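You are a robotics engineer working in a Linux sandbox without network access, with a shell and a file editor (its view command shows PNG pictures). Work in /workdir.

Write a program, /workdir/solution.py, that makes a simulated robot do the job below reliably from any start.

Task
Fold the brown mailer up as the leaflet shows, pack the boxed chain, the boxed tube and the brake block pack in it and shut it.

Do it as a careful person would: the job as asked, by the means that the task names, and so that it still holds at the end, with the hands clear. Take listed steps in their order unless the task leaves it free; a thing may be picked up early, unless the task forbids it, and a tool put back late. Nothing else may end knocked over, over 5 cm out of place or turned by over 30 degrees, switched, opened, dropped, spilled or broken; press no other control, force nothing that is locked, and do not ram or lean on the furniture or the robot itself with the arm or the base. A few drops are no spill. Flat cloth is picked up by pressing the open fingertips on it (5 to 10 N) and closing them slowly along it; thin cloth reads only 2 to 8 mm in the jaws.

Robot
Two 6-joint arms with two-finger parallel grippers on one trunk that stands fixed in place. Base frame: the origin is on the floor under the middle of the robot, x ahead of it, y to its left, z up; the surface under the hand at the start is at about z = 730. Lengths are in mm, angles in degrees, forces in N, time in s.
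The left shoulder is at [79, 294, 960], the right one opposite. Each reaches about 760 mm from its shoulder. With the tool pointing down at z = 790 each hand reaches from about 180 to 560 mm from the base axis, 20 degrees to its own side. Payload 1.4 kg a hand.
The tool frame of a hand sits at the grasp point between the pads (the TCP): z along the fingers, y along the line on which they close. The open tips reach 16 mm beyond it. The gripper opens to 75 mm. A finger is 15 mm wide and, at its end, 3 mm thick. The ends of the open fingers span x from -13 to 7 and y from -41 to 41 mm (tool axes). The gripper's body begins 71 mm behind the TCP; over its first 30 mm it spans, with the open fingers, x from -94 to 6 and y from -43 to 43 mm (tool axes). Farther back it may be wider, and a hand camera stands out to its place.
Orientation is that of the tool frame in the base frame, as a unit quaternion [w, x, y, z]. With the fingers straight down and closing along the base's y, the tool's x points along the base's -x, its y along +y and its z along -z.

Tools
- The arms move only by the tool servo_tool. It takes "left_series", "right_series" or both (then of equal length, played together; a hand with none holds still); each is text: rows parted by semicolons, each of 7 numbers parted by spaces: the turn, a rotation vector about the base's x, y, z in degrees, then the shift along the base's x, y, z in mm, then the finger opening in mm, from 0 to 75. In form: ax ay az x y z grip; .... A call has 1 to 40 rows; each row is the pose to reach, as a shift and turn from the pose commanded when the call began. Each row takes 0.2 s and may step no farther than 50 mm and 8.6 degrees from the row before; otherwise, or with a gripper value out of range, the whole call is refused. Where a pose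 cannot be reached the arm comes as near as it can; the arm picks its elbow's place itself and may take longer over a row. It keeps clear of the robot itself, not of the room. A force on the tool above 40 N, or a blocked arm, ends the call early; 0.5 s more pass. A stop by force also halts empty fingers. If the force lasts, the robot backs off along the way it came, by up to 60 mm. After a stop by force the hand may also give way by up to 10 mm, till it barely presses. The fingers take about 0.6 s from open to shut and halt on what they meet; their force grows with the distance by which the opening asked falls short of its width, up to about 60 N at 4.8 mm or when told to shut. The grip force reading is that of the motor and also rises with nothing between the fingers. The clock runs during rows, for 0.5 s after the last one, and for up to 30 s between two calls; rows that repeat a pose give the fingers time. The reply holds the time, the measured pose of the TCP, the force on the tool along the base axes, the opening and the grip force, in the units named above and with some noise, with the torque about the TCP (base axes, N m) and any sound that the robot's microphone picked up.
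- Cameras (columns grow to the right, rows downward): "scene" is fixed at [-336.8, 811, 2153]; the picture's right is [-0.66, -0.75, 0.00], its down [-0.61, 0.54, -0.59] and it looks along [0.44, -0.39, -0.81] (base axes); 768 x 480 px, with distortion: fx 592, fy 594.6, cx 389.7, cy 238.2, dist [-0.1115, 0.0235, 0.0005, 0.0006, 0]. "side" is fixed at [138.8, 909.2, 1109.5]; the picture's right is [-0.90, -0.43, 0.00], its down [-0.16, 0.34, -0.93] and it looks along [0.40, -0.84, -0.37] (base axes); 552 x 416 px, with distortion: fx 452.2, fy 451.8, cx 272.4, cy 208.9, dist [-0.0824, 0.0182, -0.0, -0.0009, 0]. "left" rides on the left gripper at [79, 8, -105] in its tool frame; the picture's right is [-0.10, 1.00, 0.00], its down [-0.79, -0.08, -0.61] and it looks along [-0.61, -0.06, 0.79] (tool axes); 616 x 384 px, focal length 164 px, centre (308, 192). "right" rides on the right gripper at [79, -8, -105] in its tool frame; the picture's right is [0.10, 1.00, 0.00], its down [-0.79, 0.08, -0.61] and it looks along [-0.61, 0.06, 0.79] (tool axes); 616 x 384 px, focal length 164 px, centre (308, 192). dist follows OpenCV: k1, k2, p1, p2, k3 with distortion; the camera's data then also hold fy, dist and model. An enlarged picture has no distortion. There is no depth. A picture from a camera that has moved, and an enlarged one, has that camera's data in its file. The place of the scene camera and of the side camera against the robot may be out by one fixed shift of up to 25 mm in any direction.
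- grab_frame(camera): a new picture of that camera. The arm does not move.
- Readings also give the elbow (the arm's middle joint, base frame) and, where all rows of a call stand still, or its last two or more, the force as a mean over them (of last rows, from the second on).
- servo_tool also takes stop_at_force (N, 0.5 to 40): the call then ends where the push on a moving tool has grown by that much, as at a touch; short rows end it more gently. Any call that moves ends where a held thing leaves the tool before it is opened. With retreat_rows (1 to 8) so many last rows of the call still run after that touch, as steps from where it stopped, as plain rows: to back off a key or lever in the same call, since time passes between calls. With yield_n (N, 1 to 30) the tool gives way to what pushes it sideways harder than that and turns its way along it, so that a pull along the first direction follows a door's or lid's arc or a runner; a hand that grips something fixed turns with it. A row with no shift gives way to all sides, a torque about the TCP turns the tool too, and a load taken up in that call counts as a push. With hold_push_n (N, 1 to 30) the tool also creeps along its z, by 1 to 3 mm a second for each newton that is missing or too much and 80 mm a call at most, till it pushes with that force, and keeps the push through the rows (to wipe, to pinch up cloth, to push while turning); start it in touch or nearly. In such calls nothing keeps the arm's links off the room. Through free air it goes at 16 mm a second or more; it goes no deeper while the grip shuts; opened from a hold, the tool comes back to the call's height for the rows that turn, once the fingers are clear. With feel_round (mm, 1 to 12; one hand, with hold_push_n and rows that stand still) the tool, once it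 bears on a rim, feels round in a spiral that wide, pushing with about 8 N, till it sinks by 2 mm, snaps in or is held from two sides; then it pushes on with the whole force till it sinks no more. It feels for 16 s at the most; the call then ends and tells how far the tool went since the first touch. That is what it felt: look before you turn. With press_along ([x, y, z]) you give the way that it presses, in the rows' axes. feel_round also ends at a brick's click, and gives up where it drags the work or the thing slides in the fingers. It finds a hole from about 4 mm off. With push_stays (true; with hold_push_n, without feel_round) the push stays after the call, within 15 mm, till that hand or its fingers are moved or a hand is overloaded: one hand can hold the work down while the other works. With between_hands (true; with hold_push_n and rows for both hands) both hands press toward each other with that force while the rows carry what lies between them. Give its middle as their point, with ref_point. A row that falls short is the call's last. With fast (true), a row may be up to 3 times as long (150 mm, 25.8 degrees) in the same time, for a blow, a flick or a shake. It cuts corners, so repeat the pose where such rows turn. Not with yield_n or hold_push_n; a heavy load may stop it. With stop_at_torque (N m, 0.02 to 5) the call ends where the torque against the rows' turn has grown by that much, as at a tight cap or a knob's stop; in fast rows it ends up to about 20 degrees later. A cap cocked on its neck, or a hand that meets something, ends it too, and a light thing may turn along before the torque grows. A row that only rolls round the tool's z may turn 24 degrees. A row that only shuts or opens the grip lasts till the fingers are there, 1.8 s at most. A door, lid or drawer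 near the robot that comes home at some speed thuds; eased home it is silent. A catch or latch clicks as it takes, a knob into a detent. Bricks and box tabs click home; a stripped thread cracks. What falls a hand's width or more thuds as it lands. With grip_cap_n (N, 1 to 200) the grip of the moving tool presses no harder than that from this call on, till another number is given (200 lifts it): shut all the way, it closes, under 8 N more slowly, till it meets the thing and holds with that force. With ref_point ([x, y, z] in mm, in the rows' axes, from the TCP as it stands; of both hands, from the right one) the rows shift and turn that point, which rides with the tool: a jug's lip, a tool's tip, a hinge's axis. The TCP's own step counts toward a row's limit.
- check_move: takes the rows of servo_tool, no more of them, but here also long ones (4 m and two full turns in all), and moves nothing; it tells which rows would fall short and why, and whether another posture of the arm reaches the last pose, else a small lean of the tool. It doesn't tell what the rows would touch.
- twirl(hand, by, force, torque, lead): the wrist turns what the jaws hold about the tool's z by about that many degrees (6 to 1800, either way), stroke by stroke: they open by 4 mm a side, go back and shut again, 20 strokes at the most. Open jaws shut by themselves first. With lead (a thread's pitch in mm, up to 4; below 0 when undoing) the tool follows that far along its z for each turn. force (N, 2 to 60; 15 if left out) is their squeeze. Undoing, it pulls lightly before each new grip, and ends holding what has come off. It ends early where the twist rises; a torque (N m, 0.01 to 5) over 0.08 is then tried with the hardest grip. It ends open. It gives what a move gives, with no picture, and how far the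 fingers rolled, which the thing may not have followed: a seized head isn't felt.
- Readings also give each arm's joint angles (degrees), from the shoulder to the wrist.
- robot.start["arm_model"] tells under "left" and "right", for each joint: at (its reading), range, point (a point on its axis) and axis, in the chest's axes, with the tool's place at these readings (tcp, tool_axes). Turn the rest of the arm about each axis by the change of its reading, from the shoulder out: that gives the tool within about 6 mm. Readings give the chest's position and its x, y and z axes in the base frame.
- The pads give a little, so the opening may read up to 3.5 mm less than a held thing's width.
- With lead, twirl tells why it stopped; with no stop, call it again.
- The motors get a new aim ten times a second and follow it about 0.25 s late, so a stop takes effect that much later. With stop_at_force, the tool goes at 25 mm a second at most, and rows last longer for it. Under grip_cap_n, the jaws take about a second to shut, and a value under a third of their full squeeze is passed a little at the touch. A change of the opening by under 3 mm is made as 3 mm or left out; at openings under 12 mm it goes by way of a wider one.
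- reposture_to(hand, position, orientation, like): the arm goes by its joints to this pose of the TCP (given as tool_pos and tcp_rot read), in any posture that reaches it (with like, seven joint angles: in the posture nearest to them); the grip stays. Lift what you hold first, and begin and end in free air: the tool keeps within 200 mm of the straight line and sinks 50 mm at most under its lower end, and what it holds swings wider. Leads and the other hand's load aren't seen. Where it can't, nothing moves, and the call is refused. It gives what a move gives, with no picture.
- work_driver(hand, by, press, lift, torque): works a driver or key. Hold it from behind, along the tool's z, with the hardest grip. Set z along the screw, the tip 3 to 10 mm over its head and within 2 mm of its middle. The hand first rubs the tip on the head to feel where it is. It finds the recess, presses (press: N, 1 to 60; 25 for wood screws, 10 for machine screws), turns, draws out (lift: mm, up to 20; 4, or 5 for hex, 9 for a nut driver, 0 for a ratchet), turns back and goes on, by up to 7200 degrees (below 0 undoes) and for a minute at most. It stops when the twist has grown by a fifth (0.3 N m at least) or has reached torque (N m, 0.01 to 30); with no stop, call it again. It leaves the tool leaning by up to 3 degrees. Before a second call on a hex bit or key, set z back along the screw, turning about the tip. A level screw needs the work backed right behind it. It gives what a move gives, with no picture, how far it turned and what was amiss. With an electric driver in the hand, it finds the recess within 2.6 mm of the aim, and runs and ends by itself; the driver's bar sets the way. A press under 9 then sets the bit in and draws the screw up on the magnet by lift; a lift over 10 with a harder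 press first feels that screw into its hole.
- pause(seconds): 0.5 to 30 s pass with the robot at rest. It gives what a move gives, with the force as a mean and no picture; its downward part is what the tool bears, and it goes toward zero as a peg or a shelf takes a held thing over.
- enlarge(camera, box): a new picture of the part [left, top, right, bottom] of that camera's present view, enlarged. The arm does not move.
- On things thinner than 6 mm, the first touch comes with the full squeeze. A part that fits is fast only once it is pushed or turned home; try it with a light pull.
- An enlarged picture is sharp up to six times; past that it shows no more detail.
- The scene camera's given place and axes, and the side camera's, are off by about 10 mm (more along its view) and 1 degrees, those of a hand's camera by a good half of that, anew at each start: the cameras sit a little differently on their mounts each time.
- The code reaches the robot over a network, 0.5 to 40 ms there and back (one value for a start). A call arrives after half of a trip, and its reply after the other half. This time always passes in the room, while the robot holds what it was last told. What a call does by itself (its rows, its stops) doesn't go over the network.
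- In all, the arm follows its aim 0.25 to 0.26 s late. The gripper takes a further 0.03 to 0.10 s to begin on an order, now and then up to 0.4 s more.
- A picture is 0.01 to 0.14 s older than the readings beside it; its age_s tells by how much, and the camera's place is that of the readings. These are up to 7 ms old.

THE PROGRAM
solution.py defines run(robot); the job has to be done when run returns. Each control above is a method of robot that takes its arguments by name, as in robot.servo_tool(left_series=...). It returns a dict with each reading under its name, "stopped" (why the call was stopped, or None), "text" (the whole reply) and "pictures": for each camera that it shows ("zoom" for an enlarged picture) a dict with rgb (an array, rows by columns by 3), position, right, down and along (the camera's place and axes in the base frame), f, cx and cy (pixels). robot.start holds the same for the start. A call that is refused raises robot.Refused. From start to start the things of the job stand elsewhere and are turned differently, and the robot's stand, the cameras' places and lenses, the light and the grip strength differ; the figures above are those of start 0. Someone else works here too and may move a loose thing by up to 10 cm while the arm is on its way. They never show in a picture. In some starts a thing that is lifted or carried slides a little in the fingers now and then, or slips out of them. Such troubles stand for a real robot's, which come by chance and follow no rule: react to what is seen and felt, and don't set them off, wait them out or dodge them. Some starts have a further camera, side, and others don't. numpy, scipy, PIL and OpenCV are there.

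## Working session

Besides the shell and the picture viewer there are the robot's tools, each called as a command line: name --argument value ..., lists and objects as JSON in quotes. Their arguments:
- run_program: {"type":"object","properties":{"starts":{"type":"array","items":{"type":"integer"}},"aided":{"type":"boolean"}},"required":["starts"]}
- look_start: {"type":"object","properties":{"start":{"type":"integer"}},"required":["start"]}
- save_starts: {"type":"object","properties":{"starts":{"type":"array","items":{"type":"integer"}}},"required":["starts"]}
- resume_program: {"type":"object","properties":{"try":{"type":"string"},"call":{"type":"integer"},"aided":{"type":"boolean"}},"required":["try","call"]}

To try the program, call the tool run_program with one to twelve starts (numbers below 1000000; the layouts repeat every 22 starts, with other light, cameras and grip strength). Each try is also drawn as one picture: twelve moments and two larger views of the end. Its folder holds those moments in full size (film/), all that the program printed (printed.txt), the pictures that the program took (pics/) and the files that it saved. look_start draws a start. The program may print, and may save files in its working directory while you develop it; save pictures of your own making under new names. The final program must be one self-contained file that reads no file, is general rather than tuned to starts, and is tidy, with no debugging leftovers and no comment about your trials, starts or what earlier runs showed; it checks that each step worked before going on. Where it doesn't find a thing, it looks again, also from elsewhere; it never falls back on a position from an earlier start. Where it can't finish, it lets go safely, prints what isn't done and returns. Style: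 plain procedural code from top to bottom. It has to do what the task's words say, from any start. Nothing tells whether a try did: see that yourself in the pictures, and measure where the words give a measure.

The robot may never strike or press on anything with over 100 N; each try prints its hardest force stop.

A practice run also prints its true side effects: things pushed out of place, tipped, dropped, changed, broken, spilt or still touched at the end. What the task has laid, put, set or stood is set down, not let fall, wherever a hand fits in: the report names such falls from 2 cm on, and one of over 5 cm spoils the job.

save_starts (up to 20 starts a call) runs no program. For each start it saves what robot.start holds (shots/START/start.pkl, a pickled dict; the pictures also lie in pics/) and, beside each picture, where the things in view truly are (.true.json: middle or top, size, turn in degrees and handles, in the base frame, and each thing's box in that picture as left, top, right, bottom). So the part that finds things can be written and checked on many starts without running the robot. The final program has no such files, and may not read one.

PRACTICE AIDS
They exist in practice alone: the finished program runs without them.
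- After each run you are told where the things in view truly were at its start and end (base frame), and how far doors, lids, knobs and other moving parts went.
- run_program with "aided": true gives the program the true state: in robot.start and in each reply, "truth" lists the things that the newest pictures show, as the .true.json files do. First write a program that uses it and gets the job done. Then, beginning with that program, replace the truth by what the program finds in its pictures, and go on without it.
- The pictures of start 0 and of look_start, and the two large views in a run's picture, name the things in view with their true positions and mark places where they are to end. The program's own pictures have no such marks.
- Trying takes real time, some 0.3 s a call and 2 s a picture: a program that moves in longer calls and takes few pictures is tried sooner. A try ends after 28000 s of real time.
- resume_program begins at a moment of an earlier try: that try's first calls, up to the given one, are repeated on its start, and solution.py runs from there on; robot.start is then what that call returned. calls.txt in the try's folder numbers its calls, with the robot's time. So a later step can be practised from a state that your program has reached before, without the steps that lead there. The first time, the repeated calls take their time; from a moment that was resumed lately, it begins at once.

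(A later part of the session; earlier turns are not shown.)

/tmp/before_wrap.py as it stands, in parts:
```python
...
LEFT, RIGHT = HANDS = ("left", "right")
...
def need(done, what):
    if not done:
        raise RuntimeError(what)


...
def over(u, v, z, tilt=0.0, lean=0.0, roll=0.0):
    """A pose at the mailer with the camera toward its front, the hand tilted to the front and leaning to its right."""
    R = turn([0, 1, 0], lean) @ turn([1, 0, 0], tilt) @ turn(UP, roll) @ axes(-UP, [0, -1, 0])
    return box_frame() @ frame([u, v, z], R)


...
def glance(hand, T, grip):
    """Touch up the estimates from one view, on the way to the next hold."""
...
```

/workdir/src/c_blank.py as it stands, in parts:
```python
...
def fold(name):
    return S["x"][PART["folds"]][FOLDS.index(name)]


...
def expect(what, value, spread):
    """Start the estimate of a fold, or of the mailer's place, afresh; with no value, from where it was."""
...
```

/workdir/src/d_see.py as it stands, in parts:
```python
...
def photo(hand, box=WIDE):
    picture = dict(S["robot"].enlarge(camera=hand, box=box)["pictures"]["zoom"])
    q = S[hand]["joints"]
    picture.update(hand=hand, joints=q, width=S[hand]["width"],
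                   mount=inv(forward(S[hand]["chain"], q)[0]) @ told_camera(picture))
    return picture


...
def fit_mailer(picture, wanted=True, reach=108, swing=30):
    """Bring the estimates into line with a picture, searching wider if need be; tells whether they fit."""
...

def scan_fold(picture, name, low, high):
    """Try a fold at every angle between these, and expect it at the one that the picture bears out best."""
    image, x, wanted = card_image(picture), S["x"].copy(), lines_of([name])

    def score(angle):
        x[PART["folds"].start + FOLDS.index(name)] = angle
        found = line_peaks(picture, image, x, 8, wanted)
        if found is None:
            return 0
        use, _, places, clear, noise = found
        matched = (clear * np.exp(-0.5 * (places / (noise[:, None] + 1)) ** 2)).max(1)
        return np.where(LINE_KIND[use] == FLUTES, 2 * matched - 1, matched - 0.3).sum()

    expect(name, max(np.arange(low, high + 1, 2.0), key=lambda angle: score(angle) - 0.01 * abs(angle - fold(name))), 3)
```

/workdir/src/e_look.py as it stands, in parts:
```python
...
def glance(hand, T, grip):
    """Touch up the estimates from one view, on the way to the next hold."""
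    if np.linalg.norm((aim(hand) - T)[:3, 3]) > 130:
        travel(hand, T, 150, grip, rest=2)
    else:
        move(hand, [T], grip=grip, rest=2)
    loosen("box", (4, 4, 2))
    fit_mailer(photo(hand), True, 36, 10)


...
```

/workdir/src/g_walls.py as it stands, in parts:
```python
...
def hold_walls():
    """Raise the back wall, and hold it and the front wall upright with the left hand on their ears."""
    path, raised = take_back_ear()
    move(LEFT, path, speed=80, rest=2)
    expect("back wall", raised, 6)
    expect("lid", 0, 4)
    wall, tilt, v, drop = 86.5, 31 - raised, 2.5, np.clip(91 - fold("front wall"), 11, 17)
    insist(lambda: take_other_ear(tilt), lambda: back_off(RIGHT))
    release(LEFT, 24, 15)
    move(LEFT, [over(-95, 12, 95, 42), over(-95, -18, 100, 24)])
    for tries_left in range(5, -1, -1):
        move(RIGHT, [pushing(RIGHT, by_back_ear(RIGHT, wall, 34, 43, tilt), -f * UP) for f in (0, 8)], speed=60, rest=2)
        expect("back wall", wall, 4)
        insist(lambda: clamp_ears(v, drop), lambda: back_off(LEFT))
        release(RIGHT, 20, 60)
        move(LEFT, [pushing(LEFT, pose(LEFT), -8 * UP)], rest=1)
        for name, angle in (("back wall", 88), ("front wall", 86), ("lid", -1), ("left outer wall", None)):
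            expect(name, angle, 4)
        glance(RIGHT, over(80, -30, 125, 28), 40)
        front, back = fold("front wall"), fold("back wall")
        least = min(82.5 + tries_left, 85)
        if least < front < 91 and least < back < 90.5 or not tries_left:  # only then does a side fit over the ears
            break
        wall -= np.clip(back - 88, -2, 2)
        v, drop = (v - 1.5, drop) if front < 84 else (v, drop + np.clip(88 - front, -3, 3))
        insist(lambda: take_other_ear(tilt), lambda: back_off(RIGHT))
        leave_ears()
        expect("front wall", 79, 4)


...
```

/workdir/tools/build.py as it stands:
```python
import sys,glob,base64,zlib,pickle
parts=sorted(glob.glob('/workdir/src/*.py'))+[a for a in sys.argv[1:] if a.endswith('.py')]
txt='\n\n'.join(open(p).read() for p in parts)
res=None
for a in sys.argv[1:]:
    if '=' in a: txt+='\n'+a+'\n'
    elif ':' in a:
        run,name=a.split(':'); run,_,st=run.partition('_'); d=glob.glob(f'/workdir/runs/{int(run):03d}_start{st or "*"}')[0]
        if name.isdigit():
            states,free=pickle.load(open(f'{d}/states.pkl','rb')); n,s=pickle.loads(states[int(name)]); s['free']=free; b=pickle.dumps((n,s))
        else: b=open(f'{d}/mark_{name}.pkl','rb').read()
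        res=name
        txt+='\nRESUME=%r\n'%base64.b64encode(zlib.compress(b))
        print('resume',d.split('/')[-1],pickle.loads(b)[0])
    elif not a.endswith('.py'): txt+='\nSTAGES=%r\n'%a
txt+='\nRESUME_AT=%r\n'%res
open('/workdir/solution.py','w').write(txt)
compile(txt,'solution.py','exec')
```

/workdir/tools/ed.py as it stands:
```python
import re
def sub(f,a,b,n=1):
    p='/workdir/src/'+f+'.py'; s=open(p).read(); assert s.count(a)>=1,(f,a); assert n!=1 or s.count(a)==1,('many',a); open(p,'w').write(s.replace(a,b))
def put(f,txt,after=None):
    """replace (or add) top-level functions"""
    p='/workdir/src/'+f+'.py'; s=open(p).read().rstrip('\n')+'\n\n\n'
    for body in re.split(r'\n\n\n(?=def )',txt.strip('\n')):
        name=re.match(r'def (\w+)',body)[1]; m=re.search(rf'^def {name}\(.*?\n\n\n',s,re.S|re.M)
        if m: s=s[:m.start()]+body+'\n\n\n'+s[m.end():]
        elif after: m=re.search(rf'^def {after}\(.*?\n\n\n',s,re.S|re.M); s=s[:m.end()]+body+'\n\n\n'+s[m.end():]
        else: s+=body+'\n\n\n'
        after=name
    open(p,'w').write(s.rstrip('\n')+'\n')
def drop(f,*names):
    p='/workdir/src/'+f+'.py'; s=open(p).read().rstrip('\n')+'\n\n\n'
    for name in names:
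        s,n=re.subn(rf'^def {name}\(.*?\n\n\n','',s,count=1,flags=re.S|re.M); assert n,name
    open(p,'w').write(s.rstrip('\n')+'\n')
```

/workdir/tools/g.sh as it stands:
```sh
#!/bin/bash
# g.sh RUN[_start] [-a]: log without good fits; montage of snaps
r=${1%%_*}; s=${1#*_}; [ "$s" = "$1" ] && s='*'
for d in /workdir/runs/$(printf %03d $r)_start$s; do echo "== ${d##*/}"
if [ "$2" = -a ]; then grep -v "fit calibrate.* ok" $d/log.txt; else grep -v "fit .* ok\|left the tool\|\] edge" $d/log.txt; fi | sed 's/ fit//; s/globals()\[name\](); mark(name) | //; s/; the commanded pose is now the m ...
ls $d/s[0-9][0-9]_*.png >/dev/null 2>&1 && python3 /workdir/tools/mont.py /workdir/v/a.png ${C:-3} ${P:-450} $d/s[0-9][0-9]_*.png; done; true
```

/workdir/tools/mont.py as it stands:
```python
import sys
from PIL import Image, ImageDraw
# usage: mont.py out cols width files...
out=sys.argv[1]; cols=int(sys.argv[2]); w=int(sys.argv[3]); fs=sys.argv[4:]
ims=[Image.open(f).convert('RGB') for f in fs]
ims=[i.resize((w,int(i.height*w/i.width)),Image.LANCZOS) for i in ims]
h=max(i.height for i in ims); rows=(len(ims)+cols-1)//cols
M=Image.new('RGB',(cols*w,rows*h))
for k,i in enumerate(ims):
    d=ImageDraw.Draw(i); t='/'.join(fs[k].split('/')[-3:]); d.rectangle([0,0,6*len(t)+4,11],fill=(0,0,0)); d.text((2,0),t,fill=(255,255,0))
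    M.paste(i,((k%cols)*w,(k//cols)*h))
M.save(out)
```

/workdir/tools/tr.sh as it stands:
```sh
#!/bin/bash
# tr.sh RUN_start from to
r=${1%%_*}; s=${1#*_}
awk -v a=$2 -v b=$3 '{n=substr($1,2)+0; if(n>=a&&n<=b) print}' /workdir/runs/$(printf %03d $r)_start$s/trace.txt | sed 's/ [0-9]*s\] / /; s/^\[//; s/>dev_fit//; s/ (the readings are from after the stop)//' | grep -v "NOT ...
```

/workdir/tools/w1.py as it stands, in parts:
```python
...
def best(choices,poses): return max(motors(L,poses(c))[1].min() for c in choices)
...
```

```bash
cd /workdir && cat src/f_crease.py
```

```text
# ---------------------------------------------------------------- creasing the blank with the left hand
KEPT = 0.6  # the share of a fold that the card keeps when it has been held for some seconds


def crease_frame(name, s):
    """On a crease, s from the blank's middle line: y leads out along the flat flap, z out of its parent."""
    parent, point, way, _ = PANELS[name]
    along = np.cross(way, UP)
    return panel_frames()[parent] @ frame(point + s * np.abs(along), np.column_stack([along, way, UP]))


def flap_length(name):
    _, point, way, outline = PANELS[name]
    return ((outline - point[:2]) @ way[:2]).max()


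def across(C, flip, y, z, lean, shift=0.0):
    """Jaws across a crease, leaning outward; their middle lies shift outward of the point y, z."""
    return C @ frame([0, y, z], turn([1, 0, 0], -lean)) @ frame([0, shift, 0], axes(-UP, [flip, 0, 0]))


def faces(C, flip, angle, reach, tilt=0.0):
    """Holding a flap by its faces, at this reach from its crease."""
    return across(C, flip, reach * cos(angle), reach * sin(angle), 90 - angle) @ frame(0, turn([0, 1, 0], tilt))


def under_edge(C, flip, lean):
    """The way on which a leaning hand gets its outer finger under the edge of a flap and brings that upright."""
    way_in = [across(C, flip, 60 + k * sin(lean), 3 + k * cos(lean), lean, -18) for k in (45, 0)]
    return way_in + [faces(C, flip, 98, 40)]


def stance(name, poses):
    """A place on a crease, over the table, and a side for the camera, from which the hand best reaches the poses."""
    creases = [crease_frame(name, s) for s in ((45, -45, 72, -72, 26, -26) if name == "front wall" else (84,))]
    creases = [C for C in creases if C[0, 3] > S["edge"] + 10] or [max(creases, key=lambda C: C[0, 3])]
    return roomiest(LEFT, [(C, flip) for C in creases for flip in (1, -1)], lambda choice: poses(*choice), 10)


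def widest_lean(name, most):
    """How far the hand can lean out to get under a flap."""
    for lean in range(most, 0, -2):
        if motors(LEFT, under_edge(*stance(name, lambda *at: under_edge(*at, lean)), lean))[1].min() > 4:
            return lean
    return 0


def shut_on_card(hand):
    move(hand, [], grip=0, grip_cap_n=200, rest=1)
    need(1 < S[hand]["width"] < 12, "the fingers missed the card")
    holds(hand)


def take(hand, T, opening=30, back=45):
    travel(hand, drawn_back(hand, T, back), 110, opening)
    place(hand, [T])
    shut_on_card(hand)


def release(hand, opening=30, back=45):
    holds_nothing(hand)
    move(hand, [pose(hand)], rest=1)
    move(hand, [], grip=opening, grip_cap_n=200, rest=1)
    move(hand, [drawn_back(hand, aim(hand), back)])


def press_inner(T, flip, width, force):
    return pushing(LEFT, T, -force * UP, [0, flip * width / 2, 0])


def pinch(name, force, attempt):
    """Lift a flat flap: one finger presses beside its crease, and the other rolls its edge up."""
    def poses(C, flip, leans):
        return [press_inner(across(C, flip, -10, 1, lean, 35), flip, 70, push) for lean in leans for push in (0, force)]

    C, flip = stance(name, lambda *at: poses(*at, (4, -10, -20, -30, -40)))
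    angle, length = fold(name), flap_length(name)
    level, span = ((3, 70), (2.2, 69), (3.6, 71.5), (1.5, 70), (2.7, 72))[attempt]
    inside = min(span - length * cos(angle) - 12 * sin(angle), 14)
    leans = [a for a in np.linspace(0, -32, 9) if a > -10 or (motors(LEFT, poses(C, flip, [a]))[1] > [9, 0]).all()]

    def press(leans, rise, **options):
        """Roll the hand about its inner fingertip; tells how much higher to aim for the force to be right."""
        width = S[LEFT]["width"]
        poses = [press_inner(across(C, flip, -inside, rise, lean, width / 2), flip, width, force) for lean in leans]
        move(LEFT, poses, speed=65, **options)
        return rise + np.clip((S[LEFT]["force"][2] - force - 2) / 5, -1.5, 2.5)

    T = across(C, flip, -inside, 1, level, 37.5)
    travel(LEFT, frame((25 + length * sin(angle)) * UP + 6 * C[:3, 1]) @ T, 100, 75)
    place(LEFT, [frame(7 * UP + 6 * C[:3, 1]) @ T, frame(5 * UP) @ T])
    move(LEFT, [frame(-4 * UP) @ T], speed=40, rest=1)
    rise = press([level], 1 + np.clip((S[LEFT]["force"][2] - 16) / 6, 0, 5), rest=1)
    move(LEFT, [], rest=2, grip=length * cos(angle) - 8, grip_cap_n=11)
    if S[LEFT]["width"] > length * cos(angle) - 2.5:
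        for part in np.array_split(leans, 3):
            rise = press(part, rise)
        wait(6)
    T = frame(6 * UP) @ pose(LEFT) @ frame([0, flip * (S[LEFT]["width"] - 77) / 2, 0])
    move(LEFT, [T, across(C, flip, -12, 40, -10, 37.5)], grip=75, grip_cap_n=200)
    expect(name, KEPT * (angle + 32), 8)


def grab(name, C, flip, lean):
    """Get the outer finger under a raised flap and take it by its faces; tells how far from the crease."""
    angle, length = fold(name), flap_length(name)
    edge = length * vec(cos(angle), sin(angle)) + 2.5 * vec(sin(angle), -cos(angle))
    up = vec(sin(lean), cos(lean))
    depth = min(22, (apply(C, [0, *edge])[2] - TABLE - 3.5) / cos(lean))
    under = edge - depth * up
    opening = max(abs(depth * cos(lean + angle) / sin(lean + angle)) + 12, 22)
    far, near, there = (across(C, flip, *(under + [out, 0] + back * up), lean, -opening / 2)
                        for out, back in ((7, 42), (7, 3), (1, 1)))
    travel(LEFT, far, 100, opening)
    place(LEFT, [near, there], speed=100)
    move(LEFT, [], grip=0, grip_cap_n=14, rest=1)
    held, start = across(C, flip, *((length - depth) * up), lean), aim(LEFT)
    for k, squeeze in ((0.5, 14), (0.9, 25), (1, 55)):
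        move(LEFT, [between(start, held, k)], speed=30, grip_cap_n=squeeze)
    shut_on_card(LEFT)
    return length - depth


def bend(name, lean, top, seconds=8):
    """Take a flap by its faces and hold it folded over."""
    C, flip = stance(name, lambda *at: under_edge(*at, lean) + [faces(*at, a, 40) for a in range(100, top, 4)])
    while top > 80 and motors(LEFT, faces(C, flip, top, 40))[1] < 3:
        top -= 2
    reach = grab(name, C, flip, lean)
    move(LEFT, [faces(C, flip, a, reach) for a in np.linspace(90 - lean, top, 10)], rest=1)
    wait(seconds)
    move(LEFT, [faces(C, flip, a, reach) for a in np.linspace(top, KEPT * top + 3, 6)], rest=1)
    release(LEFT)
    expect(name, KEPT * top, 8)


def overfold(name, angle, lean=22):
    """Squeeze a raised flap over toward a finger that holds its parent down."""
    inside = flap_length(name) - 7
    C, flip = stance(name, lambda *at: [across(*at, -inside, 1, -a, 37.5) for a in (3, lean)])

    def jaws(k, width):
        return across(C, flip, -inside, 1.0, -3 - (lean - 3) * k, width / 2)

    def pressed(k, width):
        return press_inner(jaws(k, width), flip, width, 15), width

    out = frame(12 * C[:3, 1])
    travel(LEFT, frame(70 * UP) @ out @ jaws(0, 75), 100, 75)
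    place(LEFT, [frame(8 * UP) @ out @ jaws(0, 75), frame(4 * UP) @ jaws(0, 75)], speed=100)
    last = (inside * sin(angle) + HALF_CARD * (1 + cos(angle))) / sin(angle - lean)
    squeeze = [pressed(1, w) for w in np.linspace(75, last, 12)]
    play(LEFT, [(frame(-z * UP) @ jaws(0, 75), 75) for z in (0, 1.5, 3)] + [pressed(0, 75)] * 2
         + [pressed(k, 75) for k in np.linspace(0, 1, 9)] + squeeze[:1] + squeeze + squeeze[-1:])
    wait(12)
    away = ((0, 0, 1), (0, 4, 1), (5, 12, 0.8), (10, 35, 0.6), (10, 70, 0.4))
    play(LEFT, squeeze[::-2] + squeeze[:1] + [(frame(z * UP + y * C[:3, 1]) @ jaws(k, 75), 75) for y, z, k in away])
    expect(name, KEPT * (angle - 4), 8)


def ear_grip(name, angle, flip):
    """Holding an ear of the raised front wall from its top edge."""
    C = crease_frame(name, -100)
    return C @ frame(0, turn([1, 0, 0], angle)) @ frame([0, 38, 0], axes([-np.sign(C[2, 0]), 0, 0], [0, flip, 0]))


def turn_ear(name, top):
    angles = np.linspace(fold(name), top, 14)
    flip = roomiest(LEFT, (1, -1), lambda f: [ear_grip(name, a, f) for a in angles])
    take(LEFT, ear_grip(name, angles[0], flip))
    move(LEFT, [ear_grip(name, a, flip) for a in angles], rest=1)
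    wait(12)
    move(LEFT, [ear_grip(name, a, flip) for a in np.linspace(top, KEPT * top + 3, 6)], rest=1)
    release(LEFT)
    expect(name, KEPT * (top - 6), 8)


def footprint():
    """Points along the edges of the mailer's panels."""
    return line_points(S["x"], LINE_ENDS).reshape(-1, 3)


def by_front_wall(angle, tilt, s, flip):
    """The way to the front wall, and the hold on it that sets it at this angle."""
    C = crease_frame("front wall", s)
    held = faces(C, flip, angle, 38, tilt)
    first = frame(faces(C, flip, fold("front wall"), 50)[:3, 3] - faces(C, flip, angle, 50)[:3, 3]) @ held
    return [first @ frame([0, 0, -45]), first, held]


def carry(goal, lift, opening):
    """Take the mailer by its front wall to a place (x, y, turn), keeping it off the things on the table."""
    middle = frame([0, 60, 0])
    here, there = box_frame() @ middle, on_table(*goal) @ middle
    points = footprint()

    def route(detour):
        """The mailer's shifts on a way that bows toward the robot, and the hand's poses as far as it reaches them."""
        def poses(choice):
            *approach, held = by_front_wall(*choice)
            return approach + [shift @ held for shift in shifts]

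        shifts = [frame([-detour * min(2 * sin(180 * k), 1), 0, 0]) @ between(here, there, k) @ inv(here)
                  for k in np.linspace(0, 1, 13)]
        choices = product((fold("front wall"), 90), (0, -20, 20), (30, -30), (1, -1))
        return shifts, in_reach(LEFT, poses(roomiest(LEFT, choices, poses)))

    def space(shifts, beyond):
        swept = np.vstack([apply(shift, points) for shift in shifts[1:-1]])
        return free_space(np.vstack([swept[swept[:, 0] > beyond], here[:3, 3]]))

    def worth(shifts, path):
        return min(len(path), 9), min(space(shifts, 630), 20)

    way, path = max((route(detour) for detour in (0, 25, 50, 62, 75, 100)), key=lambda each: worth(*each))
    lift = 55 if lift and space(way, 0) < 10 else lift
    need(len(path) > 3, "the front wall is out of reach")
    take(LEFT, path[1], opening)
    move(LEFT, [frame(lift * UP) @ T for T in path[2:]], speed=90)
    place(LEFT, path[-1:], speed=90)
    expect_moved(way[len(path) - 3], [8, 8, 3])
    release(LEFT, opening)


def tip_over(side, angle):
    """Tip the blank by its front wall, so that the table bends the flaps on that side."""
    s = -1 if side == LEFT else 1
    pivot = box_frame() @ frame([s * 98.3, 0, HALF_CARD])

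    def poses(flip):
        *approach, held = by_front_wall(88, -20 * s * flip, 0, flip)
        return approach + [pivot @ frame(0, turn([0, s, 0], a)) @ inv(pivot) @ held for a in np.linspace(0, angle, 12)]

    _, first, *path = poses(roomiest(LEFT, (1, -1), poses))
    path = in_reach(LEFT, [first] + path)
    take(LEFT, first)
    move(LEFT, path, rest=1)
    wait(8)
    move(LEFT, path[::-1], rest=1)
    release(LEFT)
    for part, share in ((" outer wall", 0.52), (" back ear", 0.4)):
        expect(side + part, max(fold(side + part), share * angle), 8)
    for name in (side + " wall top", side + " inner wall", side + " lid wing", "back wall", "lid"):
        expect(name, None, 4)


def lies_at(goal, slack):
    """Whether the mailer lies within this slack of a place (mm, and half as many degrees)."""
    miss = S["x"][PART["box"]] - goal
    return np.hypot(*miss[:2]) < slack and abs((miss[2] + 180) % 360 - 180) < slack / 2


def ease(place, poses):
    """With the mailer at a place, the least room for the hands in their poses at it, and for itself on the table."""
    shift, points = on_table(*place) @ inv(box_frame()), footprint()
    rooms = [motors(hand, shift @ np.array(poses[hand]))[1].min() for hand in poses]
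    return min(*rooms, free_space(apply(shift, points[points[:, 2] < TABLE + 48])), place[0] - S["edge"] - 45)


def best_place(near, poses):
    """The place round about here that leaves the most room, also if the mailer ends up a little off it."""
    steps = np.arange(-4, 5)
    places = near + np.array(list(product(steps, steps, steps))) * [8, 10, 3]
    room = np.reshape([ease(place, poses) for place in places], (9, 9, 9))
    return places[np.argmax(minimum_filter(room, 3, mode="constant", cval=-99) + 2 * room)]


def bring_to(goal, slack, tries=3):
    """Carry the mailer to a place unless it lies there; once it is a box, it slides."""
    boxed = fold("back wall") > 45
    for _ in range(tries):
        if lies_at(goal, slack):
            return
        went_well(LEFT, lambda: carry(goal, *((0, 18) if boxed else (8, 30))))
        expect("front wall", None, 3)
        look(LEFT, FROM_FRONT if boxed else FROM_ABOVE)


def make_room(near, poses):
    """Bring the mailer to where the hands have room for their poses at it, unless they have that where it lies."""
    for slack in (8, 6, 4):
        best = best_place(near, poses())
        if ease(S["x"][PART["box"]], poses()) >= min(ease(best, poses()) - 5, 7):
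            return
        bring_to(best, slack, 1)
    bring_to(best, 40, 2)
    need(lies_at(best, 60), "the mailer does not come between the hands")


def push_out(way):
    """Slide the flat blank away from the robot, with the fingertips on its base."""
    T = frame(apply(box_frame(), [0, 35, 3]), turn([0, 1, 0], -8) @ DOWN)
    travel(LEFT, frame(30 * UP) @ T, 100, 40)
    place(LEFT, [frame(3 * UP) @ T])
    slide = [pushing(LEFT, frame([x, 0, 0]) @ T, vec(push, 0, -14)) for x, push in ((0, 0), (0, 6), (way, 6))]
    move(LEFT, slide, speed=50, rest=2)
    move(LEFT, [frame(z * UP) @ pose(LEFT) for z in (0, 40)])
    expect_moved(frame([0.7 * way, 0, 0]), [15, 8, 3])


def work_fold(name, least, step, home=None, tries=4, views=FROM_ABOVE):
    """Repeat a step, with the mailer at home and a look after each, till a fold rests at this angle or more."""
    slack = 20
    for attempt in range(tries):
        before = fold(name)
        if before >= least:
            break
        if home is not None:
            bring_to(home, slack, 2)
        slack = 24 if went_well(LEFT, lambda: step(attempt)) else 8
        look(LEFT, views, {name: (max(before - 30, -1), 112)})
    return fold(name) >= least


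def raise_flap(name, force, most, attempt):
    """Pinch a flap up till a finger fits under its edge, and from then on bend it."""
    lean = widest_lean(name, most)
    if fold(name) < min(52 - lean + attempt, 36):
        pinch(name, force, attempt % 5)
    else:
        bend(name, lean, 117)


def raise_back_ear(name, attempt):
    if fold(name) < 58:
        raise_flap(name, 16, 30, attempt)
    else:
        overfold(name, 157 if fold(name) < 76 else 162)


def creasing_place():
    places = [vec(max(S["edge"] + 48, x), 300, -90) for x in (360, 355, 350, 345)]
    return max(places, key=lambda place: min(ease(place, {}), 10))


def crease_front():
    look(LEFT)
    for _ in range(4):
        if widest_lean("front wall", 38) < 20 and box_frame()[0, 3] < 385 and free_space(footprint() + [30, 0, 0]) > 5:
            went_well(LEFT, lambda: push_out(30))
            look(LEFT)
    wall = "front wall"
    need(work_fold(wall, 45, lambda attempt: raise_flap(wall, 25, 38, attempt), None, 12, AT_FRONT_EDGE + FROM_ABOVE),
         "the front wall does not come up")
    home = creasing_place()
    work_fold(wall, 75, lambda attempt: bend(wall, 10, 135, 16), home, 3)
    need(fold(wall) > 66, "the front wall does not stay up")
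    for side in HANDS:
        ear = side + " front ear"
        work_fold(ear, 83, lambda attempt: turn_ear(ear, min(155 + 4 * attempt, 163)), home)
        need(fold(ear) > 72, f"the {ear} springs back")


def crease_sides():
    home = creasing_place()
    for side in HANDS:
        need(work_fold(side + " outer wall", 18, lambda attempt: tip_over(side, 65), home),
             f"the {side} side does not come up")
    for side in HANDS:
        ear = side + " back ear"
        work_fold(ear, 83, lambda attempt: raise_back_ear(ear, attempt), home - [0, 0, 3 * SIGN[side]], 8)
        need(fold(ear) > 72, f"the {ear} springs back")
```

```bash
cd /workdir && cat > /tmp/e.py <<'EOF'
exec(open('/workdir/tools/ed.py').read())
sub('d_see','''def scan_fold(picture, name, low, high):
    """Try a fold at every angle between these, and expect it at the one that the picture bears out best."""''','''def likeliest_fold(picture, name, low, high):
    """Of a fold's angles between these, the one that the picture bears out best."""''')
sub('d_see','''    expect(name, max(np.arange(low, high + 1, 2.0), key=lambda angle: score(angle) - 0.01 * abs(angle - fold(name))), 3)''','''    return max(np.arange(low, high + 1, 2.0), key=lambda angle: score(angle) - 0.01 * abs(angle - fold(name)))


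def scan_fold(picture, name, low, high):
    expect(name, likeliest_fold(picture, name, low, high), 3)''')
sub('e_look','''    fit_mailer(photo(hand), True, 36, 10)
''','''    picture = photo(hand)
    fit_mailer(picture, True, 36, 10)
    return picture
''')
sub('g_walls','''        glance(RIGHT, over(80, -30, 125, 28), 40)
        front, back''','''        picture = glance(RIGHT, over(80, -30, 125, 28), 40)
        expect("lid", -1, 4)
        need(likeliest_fold(picture, "back wall", 36, 94) > 62, "the back wall has sprung back")
        front, back''')
EOF
python3 /tmp/e.py && awk 'length>120' src/[a-j]_*.py; W=170 tools/g.sh 100_72 -a | sed -n '/MARK to_work_place/,/MARK stand_walls/p'
```

```text
[286 626s] MARK to_work_place real 876 M403,115,-67 BW=0 FW=79 LBE=93 LFE=88 LOW=31 LWT=1 RBE=91 RFE=91 ROW=31
[293 644s] glance r ok 86/108:0.30 err-5,2,0 BW=62
[303 659s] glance l ok 82/102:0.31 err-6,3,0 BW=87
[314 674s] glance r ok 90/122:0.25 err-5,3,0 FW=82
[316 676s] glance r ok 71/90:0.28 err-6,4,-1
[326 688s] glance l ok 84/105:0.31 err-6,2,-1 FW=80 BW=86 LOW=30
[337 703s] glance r ok 85/120:0.22 err-5,3,0 FW=90 BW=82 LID=-5 LOW=27 !BW82/43 !LFE88/98
[339 705s] glance r ok 71/99:0.22 err-2,3,-1 LID=-7 !LFE88/98
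[342 709s] PRINT setback: the fingers missed the card
[347 714s] glance r ok 73/101:0.23 err-6,5,0 !LFE88/98
[350 718s] PRINT setback: the fingers missed the card
[355 723s] glance r ok 72/98:0.24 err-7,5,-1 !LFE88/98
[358 727s] PRINT setback: the fingers missed the card
[366 742s] NOTE left hand out of reach, approached as far as the arm can row 3 (row 3: the arm would meet the robot's body; short by 13.0 mm and 1.0 degrees)
[369 745s] look l ok 72/97:0.25 err-5,1,0 FW=79 BW=49 LOW=29 !BW49/42 !LID-7/0 !RBE91/80
[369 745s] look l ok 99/140:0.23 err-6,1,0 BW=44 LID=-5 !RBE91/80
[372 755s] look r ok 115/142:0.33 err-6,1,-1 BW=42 LID=-0 !RBE91/80
[374 757s] look r ok 114/139:0.34 err-6,2,-1 !RBE91/80
[377 766s] look l ok 107/141:0.28 err-6,2,0 !RBE91/80
[384 781s] glance r ok 82/107:0.28 err-6,3,-1 BW=70 LID=2 !LBE95/89 !RBE91/80
[394 794s] glance l ok 79/103:0.27 err-7,3,-1 BW=86 !LBE95/89
[405 809s] glance r ok 92/120:0.28 err-6,2,-1 FW=89 BW=89 LOW=28 !LBE95/90
[405 809s] MARK stand_walls real 1158 M409,108,-73 BW=89 FW=88 LBE=90 LFE=90 LIW=1 LOW=29 LWT=1 RFE=90
```

```bash
cd /workdir && ls runs | tail -14 && python3 tools/build.py stand_walls,join_walls 100_72:to_work_place
```

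```text
098_start86
099_start86
100_start72
100_start88
100_start89
100_start90
100_start91
100_start92
100_start93
100_start94
100_start95
100_start96
100_start97
100_start98
resume 100_start72 286
```

resume_program --try "100_start72" --call 286 --aided true

```text
start 72: the program ran to its end; ended at 738 s after 65 calls; force stops 1, the hardest at 40 N; side effects: none; picture: runs/101_start72/film.png
truly, at the start (base frame, mm): brown mailer middle [364.0, 220.0, 731.0], turned -120.0 degrees; boxed chain middle [337.0, -208.0, 749.0], turned 155.0 degrees; brown mailer inside top [367.0, 218.0, 733.0], turned -120.0 degrees; boxed tube middle [301.0, -282.0, 755.0], turned 152.0 degrees; brake block pack middle [370.0, -139.0, 748.0], turned 154.0 degrees; brown mailer right outer wall middle [299.0, 109.0, 731.0], turned to -0.0 degrees (shut 90.0, open 0.0); brown mailer right front ear middle [226.0, 160.0, 731.0], turned to -0.0 degrees (shut 90.0, open 0.0); brown mailer right wall top middle [282.0, 80.0, 731.0], turned to 0.0 degrees (shut 90.0, open 0.0); bicycle spares board middle [336.0, -210.0, 734.0], turned 154.0 degrees; brown mailer front wall middle [286.0, 265.0, 731.0], turned to 0.0 degrees (shut 90.0, open 0.0); brown mailer right inner wall middle [265.0, 51.0, 731.0], turned to 0.0 degrees (shut 90.0, open 0.0); brown mailer right back ear middle [379.0, 71.0, 731.0], turned to 0.0 degrees (shut 90.0, open 0.0); brown mailer back wall middle [441.0, 175.0, 731.0], turned to -0.0 degrees (shut 90.0, open 0.0); brown mailer right lid wing middle [463.0, 36.0, 731.0], turned to 0.0 degrees (shut 90.0, open 0.0); brown mailer left outer wall middle [429.0, 332.0, 731.0], turned to -0.0 degrees (shut 90.0, open 0.0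); brown mailer left front ear middle [348.0, 369.0, 731.0], turned to -0.0 degrees (shut 90.0, open 0.0)
truly, at the end (base frame, mm): brown mailer middle [409.0, 112.0, 731.0], turned -71.0 degrees; boxed chain middle [337.0, -208.0, 749.0], turned 155.0 degrees; brown mailer inside top [413.0, 113.0, 733.0], turned -71.0 degrees; boxed tube middle [301.0, -282.0, 755.0], turned 152.0 degrees; brake block pack middle [370.0, -139.0, 748.0], turned 154.0 degrees; brown mailer tuck flap middle [469.0, 132.0, 934.0], turned to -0.0 degrees (shut 90.0, open 0.0); brown mailer lid middle [467.0, 132.0, 850.0], turned to 0.2 degrees (shut 90.0, open 0.0); brown mailer left lid wing middle [431.0, 235.0, 851.0], turned to 1.2 degrees (shut 90.0, open 0.0); brown mailer front wall middle [353.0, 93.0, 762.0], turned to 88.9 degrees (shut 90.0, open 0.0); brown mailer left wall top middle [379.0, 202.0, 793.0], turned to 80.3 degrees (shut 90.0, open 0.0); brown mailer right lid wing middle [502.0, 28.0, 851.0], turned to 1.2 degrees (shut 90.0, open 0.0); brown mailer right wall top middle [440.0, 22.0, 793.0], turned to 80.0 degrees (shut 90.0, open 0.0); brown mailer left front ear middle [347.0, 191.0, 761.0], turned to 89.5 degrees (shut 90.0, open 0.0); brown mailer left inner wall middle [380.0, 198.0, 764.0], turned to 98.9 degrees (shut 90.0, open 0.0); brown mailer right front ear middle [408.0, 11.0, 761.0], turned to 89.5 degrees (shut 90.0, open 0.0); brown mailer right inner wall middle [439.0, 25.0, 764.0], turned to 99.2 degrees (shut 90.0, open 0.0)
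truly, parts that move: brown mailer right outer wall turns from 90 (shut) to 0 (open) degrees: -0 at the start, -0 to 90.4 on the way, 89.6 at the end; brown mailer right front ear turns from 90 (shut) to 0 (open) degrees: -0 at the start, -0.3 to 152.7 on the way, 89.5 at the end; brown mailer right wall top turns from 90 (shut) to 0 (open) degrees: 0 at the start, 0 to 91.3 on the way, 80 at the end; brown mailer front wall turns from 90 (shut) to 0 (open) degrees: 0 at the start, 0 to 132.7 on the way, 88.9 at the end; brown mailer right inner wall turns from 90 (shut) to 0 (open) degrees: 0 at the start, 0 to 107.1 on the way, 99.2 at the end; brown mailer right back ear turns from 90 (shut) to 0 (open) degrees: 0 at the start, 0 to 153 on the way, 89.5 at the end; brown mailer back wall turns from 90 (shut) to 0 (open) degrees: -0 at the start, -0.1 to 88.9 on the way, 88.9 at the end; brown mailer right lid wing turns from 90 (shut) to 0 (open) degrees: 0 at the start, 0 to 1.3 on the way, 1.2 at the end
```

```bash
cd /workdir && W=170 tools/g.sh 101_72 -a; ls exp; sed -n 1,60p exp/inj.py
```

```text
== 101_start72
[293 642s] glance r ok 86/109:0.30 err-5,2,-1 FW=80 BW=67 LFE=88 LBE=94 LOW=32 LLW=4 RFE=90 RBE=91 ROW=31 RIW=5
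[303 656s] glance l ok 80/103:0.29 err-6,4,0 BW=86
[314 670s] glance r ok 94/121:0.29 err-6,3,0 FW=85 LOW=29
[314 670s] MARK stand_walls real 857 M408,113,-71 BW=88 FW=84 LBE=92 LFE=91 LOW=31 RFE=91
[324 694s] NOTE heard click, click
[335 706s] glance l ok 78/110:0.23 err-4,2,0 LID=2 ROW=90 RWT=80 RIW=97
[339 723s] STOPPED wrap_side>keep stopped in row 21 (left hand): the held thing left the tool
[342 725s] NOTE heard click, click
[351 738s] look l ok 89/112:0.30 err-5,2,0 FW=89 LID=-1 LFE=90 LBE=90 LOW=91 LWT=81 LIW=98
[351 738s] MARK join_walls real 979 M409,112,-71 FW=89 LFE=90 LIW=99 LWT=80 RFE=90 RIW=99 RWT=80
[351 738s] real time 979
common.py
e10.py
e11.py
e12.py
e13.py
e14.py
e15.py
e16.py
e17.py
e18.py
e19.py
e20.py
e21.py
e22.py
e23.py
e24.py
e25.py
e26.py
e27.py
e28.py
e29.py
e30.py
e31.py
e32.py
e33.py
e34.py
e35.py
e36.py
e37.py
e38.py
e39.py
e40.py
f1.py
inj.py
p1.py
t1.py
x1.py
INJ = dict(a=1, b=1)
def inj_release(hand, *a, inner=release):
    if hand == RIGHT and INJ['a']:
        INJ['a'] = 0; raise RuntimeError('injected')
    return inner(hand, *a)
release = inj_release
def inj_send(hand, joints, grips, options, inner=send):
    if hand == RIGHT and INJ['b'] and not INJ['a'] and S[LEFT]['holding'] and len(grips) == 20:
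        INJ['b'] = 0; inner(hand, joints[:9], grips[:9], options); log('injected jolt')
        return 'stopped in row 9 (left hand): the force on the tool passed its limit at 41 N'
    return inner(hand, joints, grips, options)
send = inj_send
```

```bash
cd /workdir && cat > exp/inj2.py <<'EOF'
INJ = dict(a=1)
def inj_clamp(v, drop, inner=clamp_ears):
    if INJ['a']:
        INJ['a'] = 0; v -= 7; log('injected miss')
    return inner(v, drop)
clamp_ears = inj_clamp
EOF
python3 tools/build.py stand_walls,join_walls exp/inj2.py 100_72:to_work_place
```

```text
resume 100_start72 286
```

resume_program --try "100_start72" --call 286 --aided true

```text
start 72: the program ran to its end; ended at 706 s after 51 calls; force stops 0; side effects: spares mailer left front ear is still touched; picture: runs/102_start72/film.png
truly, at the start (base frame, mm): brown mailer middle [364.0, 220.0, 731.0], turned -120.0 degrees; boxed chain middle [337.0, -208.0, 749.0], turned 155.0 degrees; brown mailer inside top [367.0, 218.0, 733.0], turned -120.0 degrees; boxed tube middle [301.0, -282.0, 755.0], turned 152.0 degrees; brake block pack middle [370.0, -139.0, 748.0], turned 154.0 degrees; brown mailer right outer wall middle [299.0, 109.0, 731.0], turned to -0.0 degrees (shut 90.0, open 0.0); brown mailer right front ear middle [226.0, 160.0, 731.0], turned to -0.0 degrees (shut 90.0, open 0.0); brown mailer right wall top middle [282.0, 80.0, 731.0], turned to 0.0 degrees (shut 90.0, open 0.0); bicycle spares board middle [336.0, -210.0, 734.0], turned 154.0 degrees; brown mailer front wall middle [286.0, 265.0, 731.0], turned to 0.0 degrees (shut 90.0, open 0.0); brown mailer right inner wall middle [265.0, 51.0, 731.0], turned to 0.0 degrees (shut 90.0, open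 0.0); brown mailer right back ear middle [379.0, 71.0, 731.0], turned to 0.0 degrees (shut 90.0, open 0.0); brown mailer back wall middle [441.0, 175.0, 731.0], turned to -0.0 degrees (shut 90.0, open 0.0); brown mailer right lid wing middle [463.0, 36.0, 731.0], turned to 0.0 degrees (shut 90.0, open 0.0); brown mailer left outer wall middle [429.0, 332.0, 731.0], turned to -0.0 degrees (shut 90.0, open 0.0); brown mailer left front ear middle [348.0, 369.0, 731.0], turned to -0.0 degrees (shut 90.0, open 0.0)
truly, at the end (base frame, mm): brown mailer middle [388.0, 70.0, 894.0], turned -77.0 degrees; boxed chain middle [337.0, -208.0, 749.0], turned 155.0 degrees; brown mailer inside top [391.0, 71.0, 891.0], turned -77.0 degrees; boxed tube middle [301.0, -282.0, 755.0], turned 152.0 degrees; brake block pack middle [370.0, -139.0, 748.0], turned 154.0 degrees; brown mailer left front ear middle [371.0, 147.0, 971.0], turned to 110.0 degrees (shut 90.0, open 0.0); brown mailer front wall middle [368.0, 58.0, 972.0], turned to 52.2 degrees (shut 90.0, open 0.0); brown mailer left outer wall middle [372.0, 194.0, 913.0], turned to 26.2 degrees (shut 90.0, open 0.0); brown mailer left wall top middle [378.0, 225.0, 924.0], turned to 1.0 degrees (shut 90.0, open 0.0); brown mailer left inner wall middle [384.0, 256.0, 936.0], turned to 1.0 degrees (shut 90.0, open 0.0); brown mailer left back ear middle [433.0, 180.0, 870.0], turned to 89.4 degrees (shut 90.0, open 0.0); brown mailer right front ear middle [412.0, -28.0, 953.0], turned to 90.5 degrees (shut 90.0, open 0.0); brown mailer back wall middle [447.0, 89.0, 836.0], turned to 40.0 degrees (shut 90.0, open 0.0); brown mailer right outer wall middle [428.0, -50.0, 890.0], turned to 30.3 degrees (shut 90.0,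 open 0.0); brown mailer left lid wing middle [506.0, 216.0, 821.0], turned to 1.2 degrees (shut 90.0, open 0.0); brown mailer right back ear middle [474.0, -5.0, 852.0], turned to 89.4 degrees (shut 90.0, open 0.0)
truly, parts that move: brown mailer right outer wall turns from 90 (shut) to 0 (open) degrees: -0 at the start, -0 to 31 on the way, 30.3 at the end; brown mailer right front ear turns from 90 (shut) to 0 (open) degrees: -0 at the start, -0 to 90.6 on the way, 90.5 at the end; brown mailer right wall top turns from 90 (shut) to 0 (open) degrees: 0 at the start, 0 to 0.7 on the way, 0.7 at the end; brown mailer front wall turns from 90 (shut) to 0 (open) degrees: 0 at the start, 0 to 87.3 on the way, 52.2 at the end; brown mailer right inner wall turns from 90 (shut) to 0 (open) degrees: 0 at the start, 0 to 0.6 on the way, 0.5 at the end; brown mailer right back ear turns from 90 (shut) to 0 (open) degrees: 0 at the start, 0 to 91.2 on the way, 89.4 at the end; brown mailer back wall turns from 90 (shut) to 0 (open) degrees: -0 at the start, -0 to 56.4 on the way, 40 at the end; brown mailer right lid wing turns from 90 (shut) to 0 (open) degrees: 0 at the start, 0 to 1.2 on the way, 1.2 at the end
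```

```bash
cd /workdir && W=170 tools/g.sh 102_72 -a
```

```text
== 102_start72
[293 643s] glance r ok 80/105:0.27 err-4,2,-1 FW=80 BW=61 LFE=88 LBE=94 LOW=32 LLW=5 RFE=90 RBE=91 ROW=31 RIW=4 !BW61/56
[301 656s] injected miss
[303 657s] glance l ok 82/102:0.31 err-6,3,0 BW=81
[314 672s] glance r ok 83/122:0.20 err-6,2,0 FW=88 BW=89 LID=-3 !BW89/38
[314 672s] PRINT setback: the back wall has sprung back
[322 686s] NOTE left hand out of reach, approached as far as the arm can row 2 (row 2: the arm would meet the robot's body; short by 6.0 mm and 0.0 degrees)
[325 690s] look l FAILED 30/104:-0.18 25/90:-0.19 err13,99,-3 FW=79 BW=54 LID=-1 !FW79/60 !BW54/40 !LFE88/95 !LOW32/26
[327 693s] look l FAILED 11/96:-0.39 30/95:-0.15 err43,73,13 !FW79/54 !BW54/40 !LFE88/96 !LOW32/26
[329 695s] look l FAILED 25/90:-0.38 27/87:-0.16 err-23,100,-29 !FW79/51 !BW54/40 !LFE88/100 !LOW32/26
[331 698s] look l FAILED 8/80:-0.36 18/77:-0.23 err59,25,33 !FW79/52 !BW54/40 !LFE88/107 !LOW32/26
[333 701s] look l FAILED 9/86:-0.35 21/85:-0.22 err25,41,13 !FW79/52 !BW54/40 !LFE88/108 !LOW32/26
[335 704s] look l FAILED 26/102:-0.21 39/93:-0.06 err11,90,-10 !FW79/60 !BW54/42 !LFE88/101 !LOW32/26
[337 706s] look l FAILED 11/89:-0.33 29/79:-0.11 err10,41,8 !FW79/52 !BW54/40 !LFE88/110 !LOW32/26
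[337 706s] FAIL  | During handling of the above exception, another exception occurred: | Traceback (most recent call last): | main(spy) | insist(hold_walls, start_over) |
[337 706s] real time 116
```

```bash
cd /workdir && tools/tr.sh 102_72 303 330 | cut -c1-200
```

```text
303 fit glance l ok 82/102:0.31 err-6,3,0 BW=81
304 clamp_ears>place l @-92,-6,16 z1,44 F-2,0,3 w28.1 g0
305 clamp_ears>place l @-93,-3,19 z0,44 F1,2,-1 w28.1 g0
306 inj_clamp>clamp_ears l @-94,-4,18 z0,44 F2,3,0 w2.6 g14 LFE=90
307 inj_clamp>clamp_ears l @-97,-3,5 z0,43 F-5,-7,31 w3.0 g12 M405,111,-68 RBE=89
308 inj_clamp>clamp_ears l @-97,-3,6 z0,43 F-4,-6,31 w2.2 g55
309 hold_walls>release r @97,16,35 z0,43 F1,-4,3 w1.9 g55
310 hold_walls>release r @96,16,35 z0,43 F0,-1,2 w20.0 g0 FW=87
311 hold_walls>release r @94,-23,77 z-1,43 F-2,6,-1 w20.0 g0
312 stand_walls>hold_walls l @-96,-3,5 z1,44 F-7,-8,36 w1.9 g55 M404,109,-69
313 hold_walls>glance r @80,-28,126 z0,29 F2,-6,0 w40.0 g0 BW=38
314 fit glance r ok 83/122:0.20 err-6,2,0 FW=88 BW=89 LID=-3 !BW89/38
314 PRINT setback: the back wall has sprung back
315 start_over>back_off l @-95,0,8 z1,45 F-8,-12,33 w1.9 g54 M404,106,-70 FW=86
316 start_over>back_off l @-92,2,12 z2,45 F1,-1,2 w20.0 g0 M403,108,-71 FW=79 LFE=88 LOW=28 ROW=30
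317 start_over>back_off l @-96,-32,32 z2,44 F0,1,-2 w20.0 g0 M402,108,-70 FW=77 LOW=26
318 start_over>back_off r @78,-24,127 z-1,29 F1,0,0 w40.0 g0
319 start_over>back_off r @78,-24,127 z-1,29 F-2,2,1 w58.1 g0
320 start_over>back_off r @79,-47,168 z-1,29 F1,0,-4 w58.1 g0
321 park>travel r @458,-293,198 z1,0 F4,5,1 w58.1 g0
322 NOTE left hand out of reach, approached as far as the arm can row 2 (row 2: the arm would meet the robot's body; short by 6.0 mm and 0.0 degrees)
322 look>travel l @-106,-37,57 z0,42 F0,1,-4 w20.0 g0 FW=76 LFE=87
323 look>travel l @-99,-12,78 z-1,42 F0,0,-4 w1.9 g55 M416,112,-77,t5 BW=37 FW=72 LFE=82 RFE=90
324 travel>travel l @-4,-44,186 z-1,5 F-6,-5,-2 w1.9 g55 M385,12,-66,t52 BW=40 FW=60 LFE=95
325 fit look l FAILED 30/104:-0.18 25/90:-0.19 err13,99,-3 FW=79 BW=54 LID=-1 !FW79/60 !BW54/40 !LFE88/95 !LOW32/26
326 look>travel l @-26,-52,180 z-1,18 F6,4,0 w1.9 g55 M355,38,-82,t47 FW=54 LFE=96
327 fit look l FAILED 11/96:-0.39 30/95:-0.15 err43,73,13 !FW79/54 !BW54/40 !LFE88/96 !LOW32/26
328 look>travel l @15,-50,201 z-1,12 F-5,-4,-3 w1.9 g54 M421,11,-40,t56 FW=51 LFE=100
329 fit look l FAILED 25/90:-0.38 27/87:-0.16 err-23,100,-29 !FW79/51 !BW54/40 !LFE88/100 !LOW32/26
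330 look>travel l @-53,-15,242 z3,5 F-1,-2,-2 w1.9 g55 M339,86,-102,t59 FW=52 LFE=107
```

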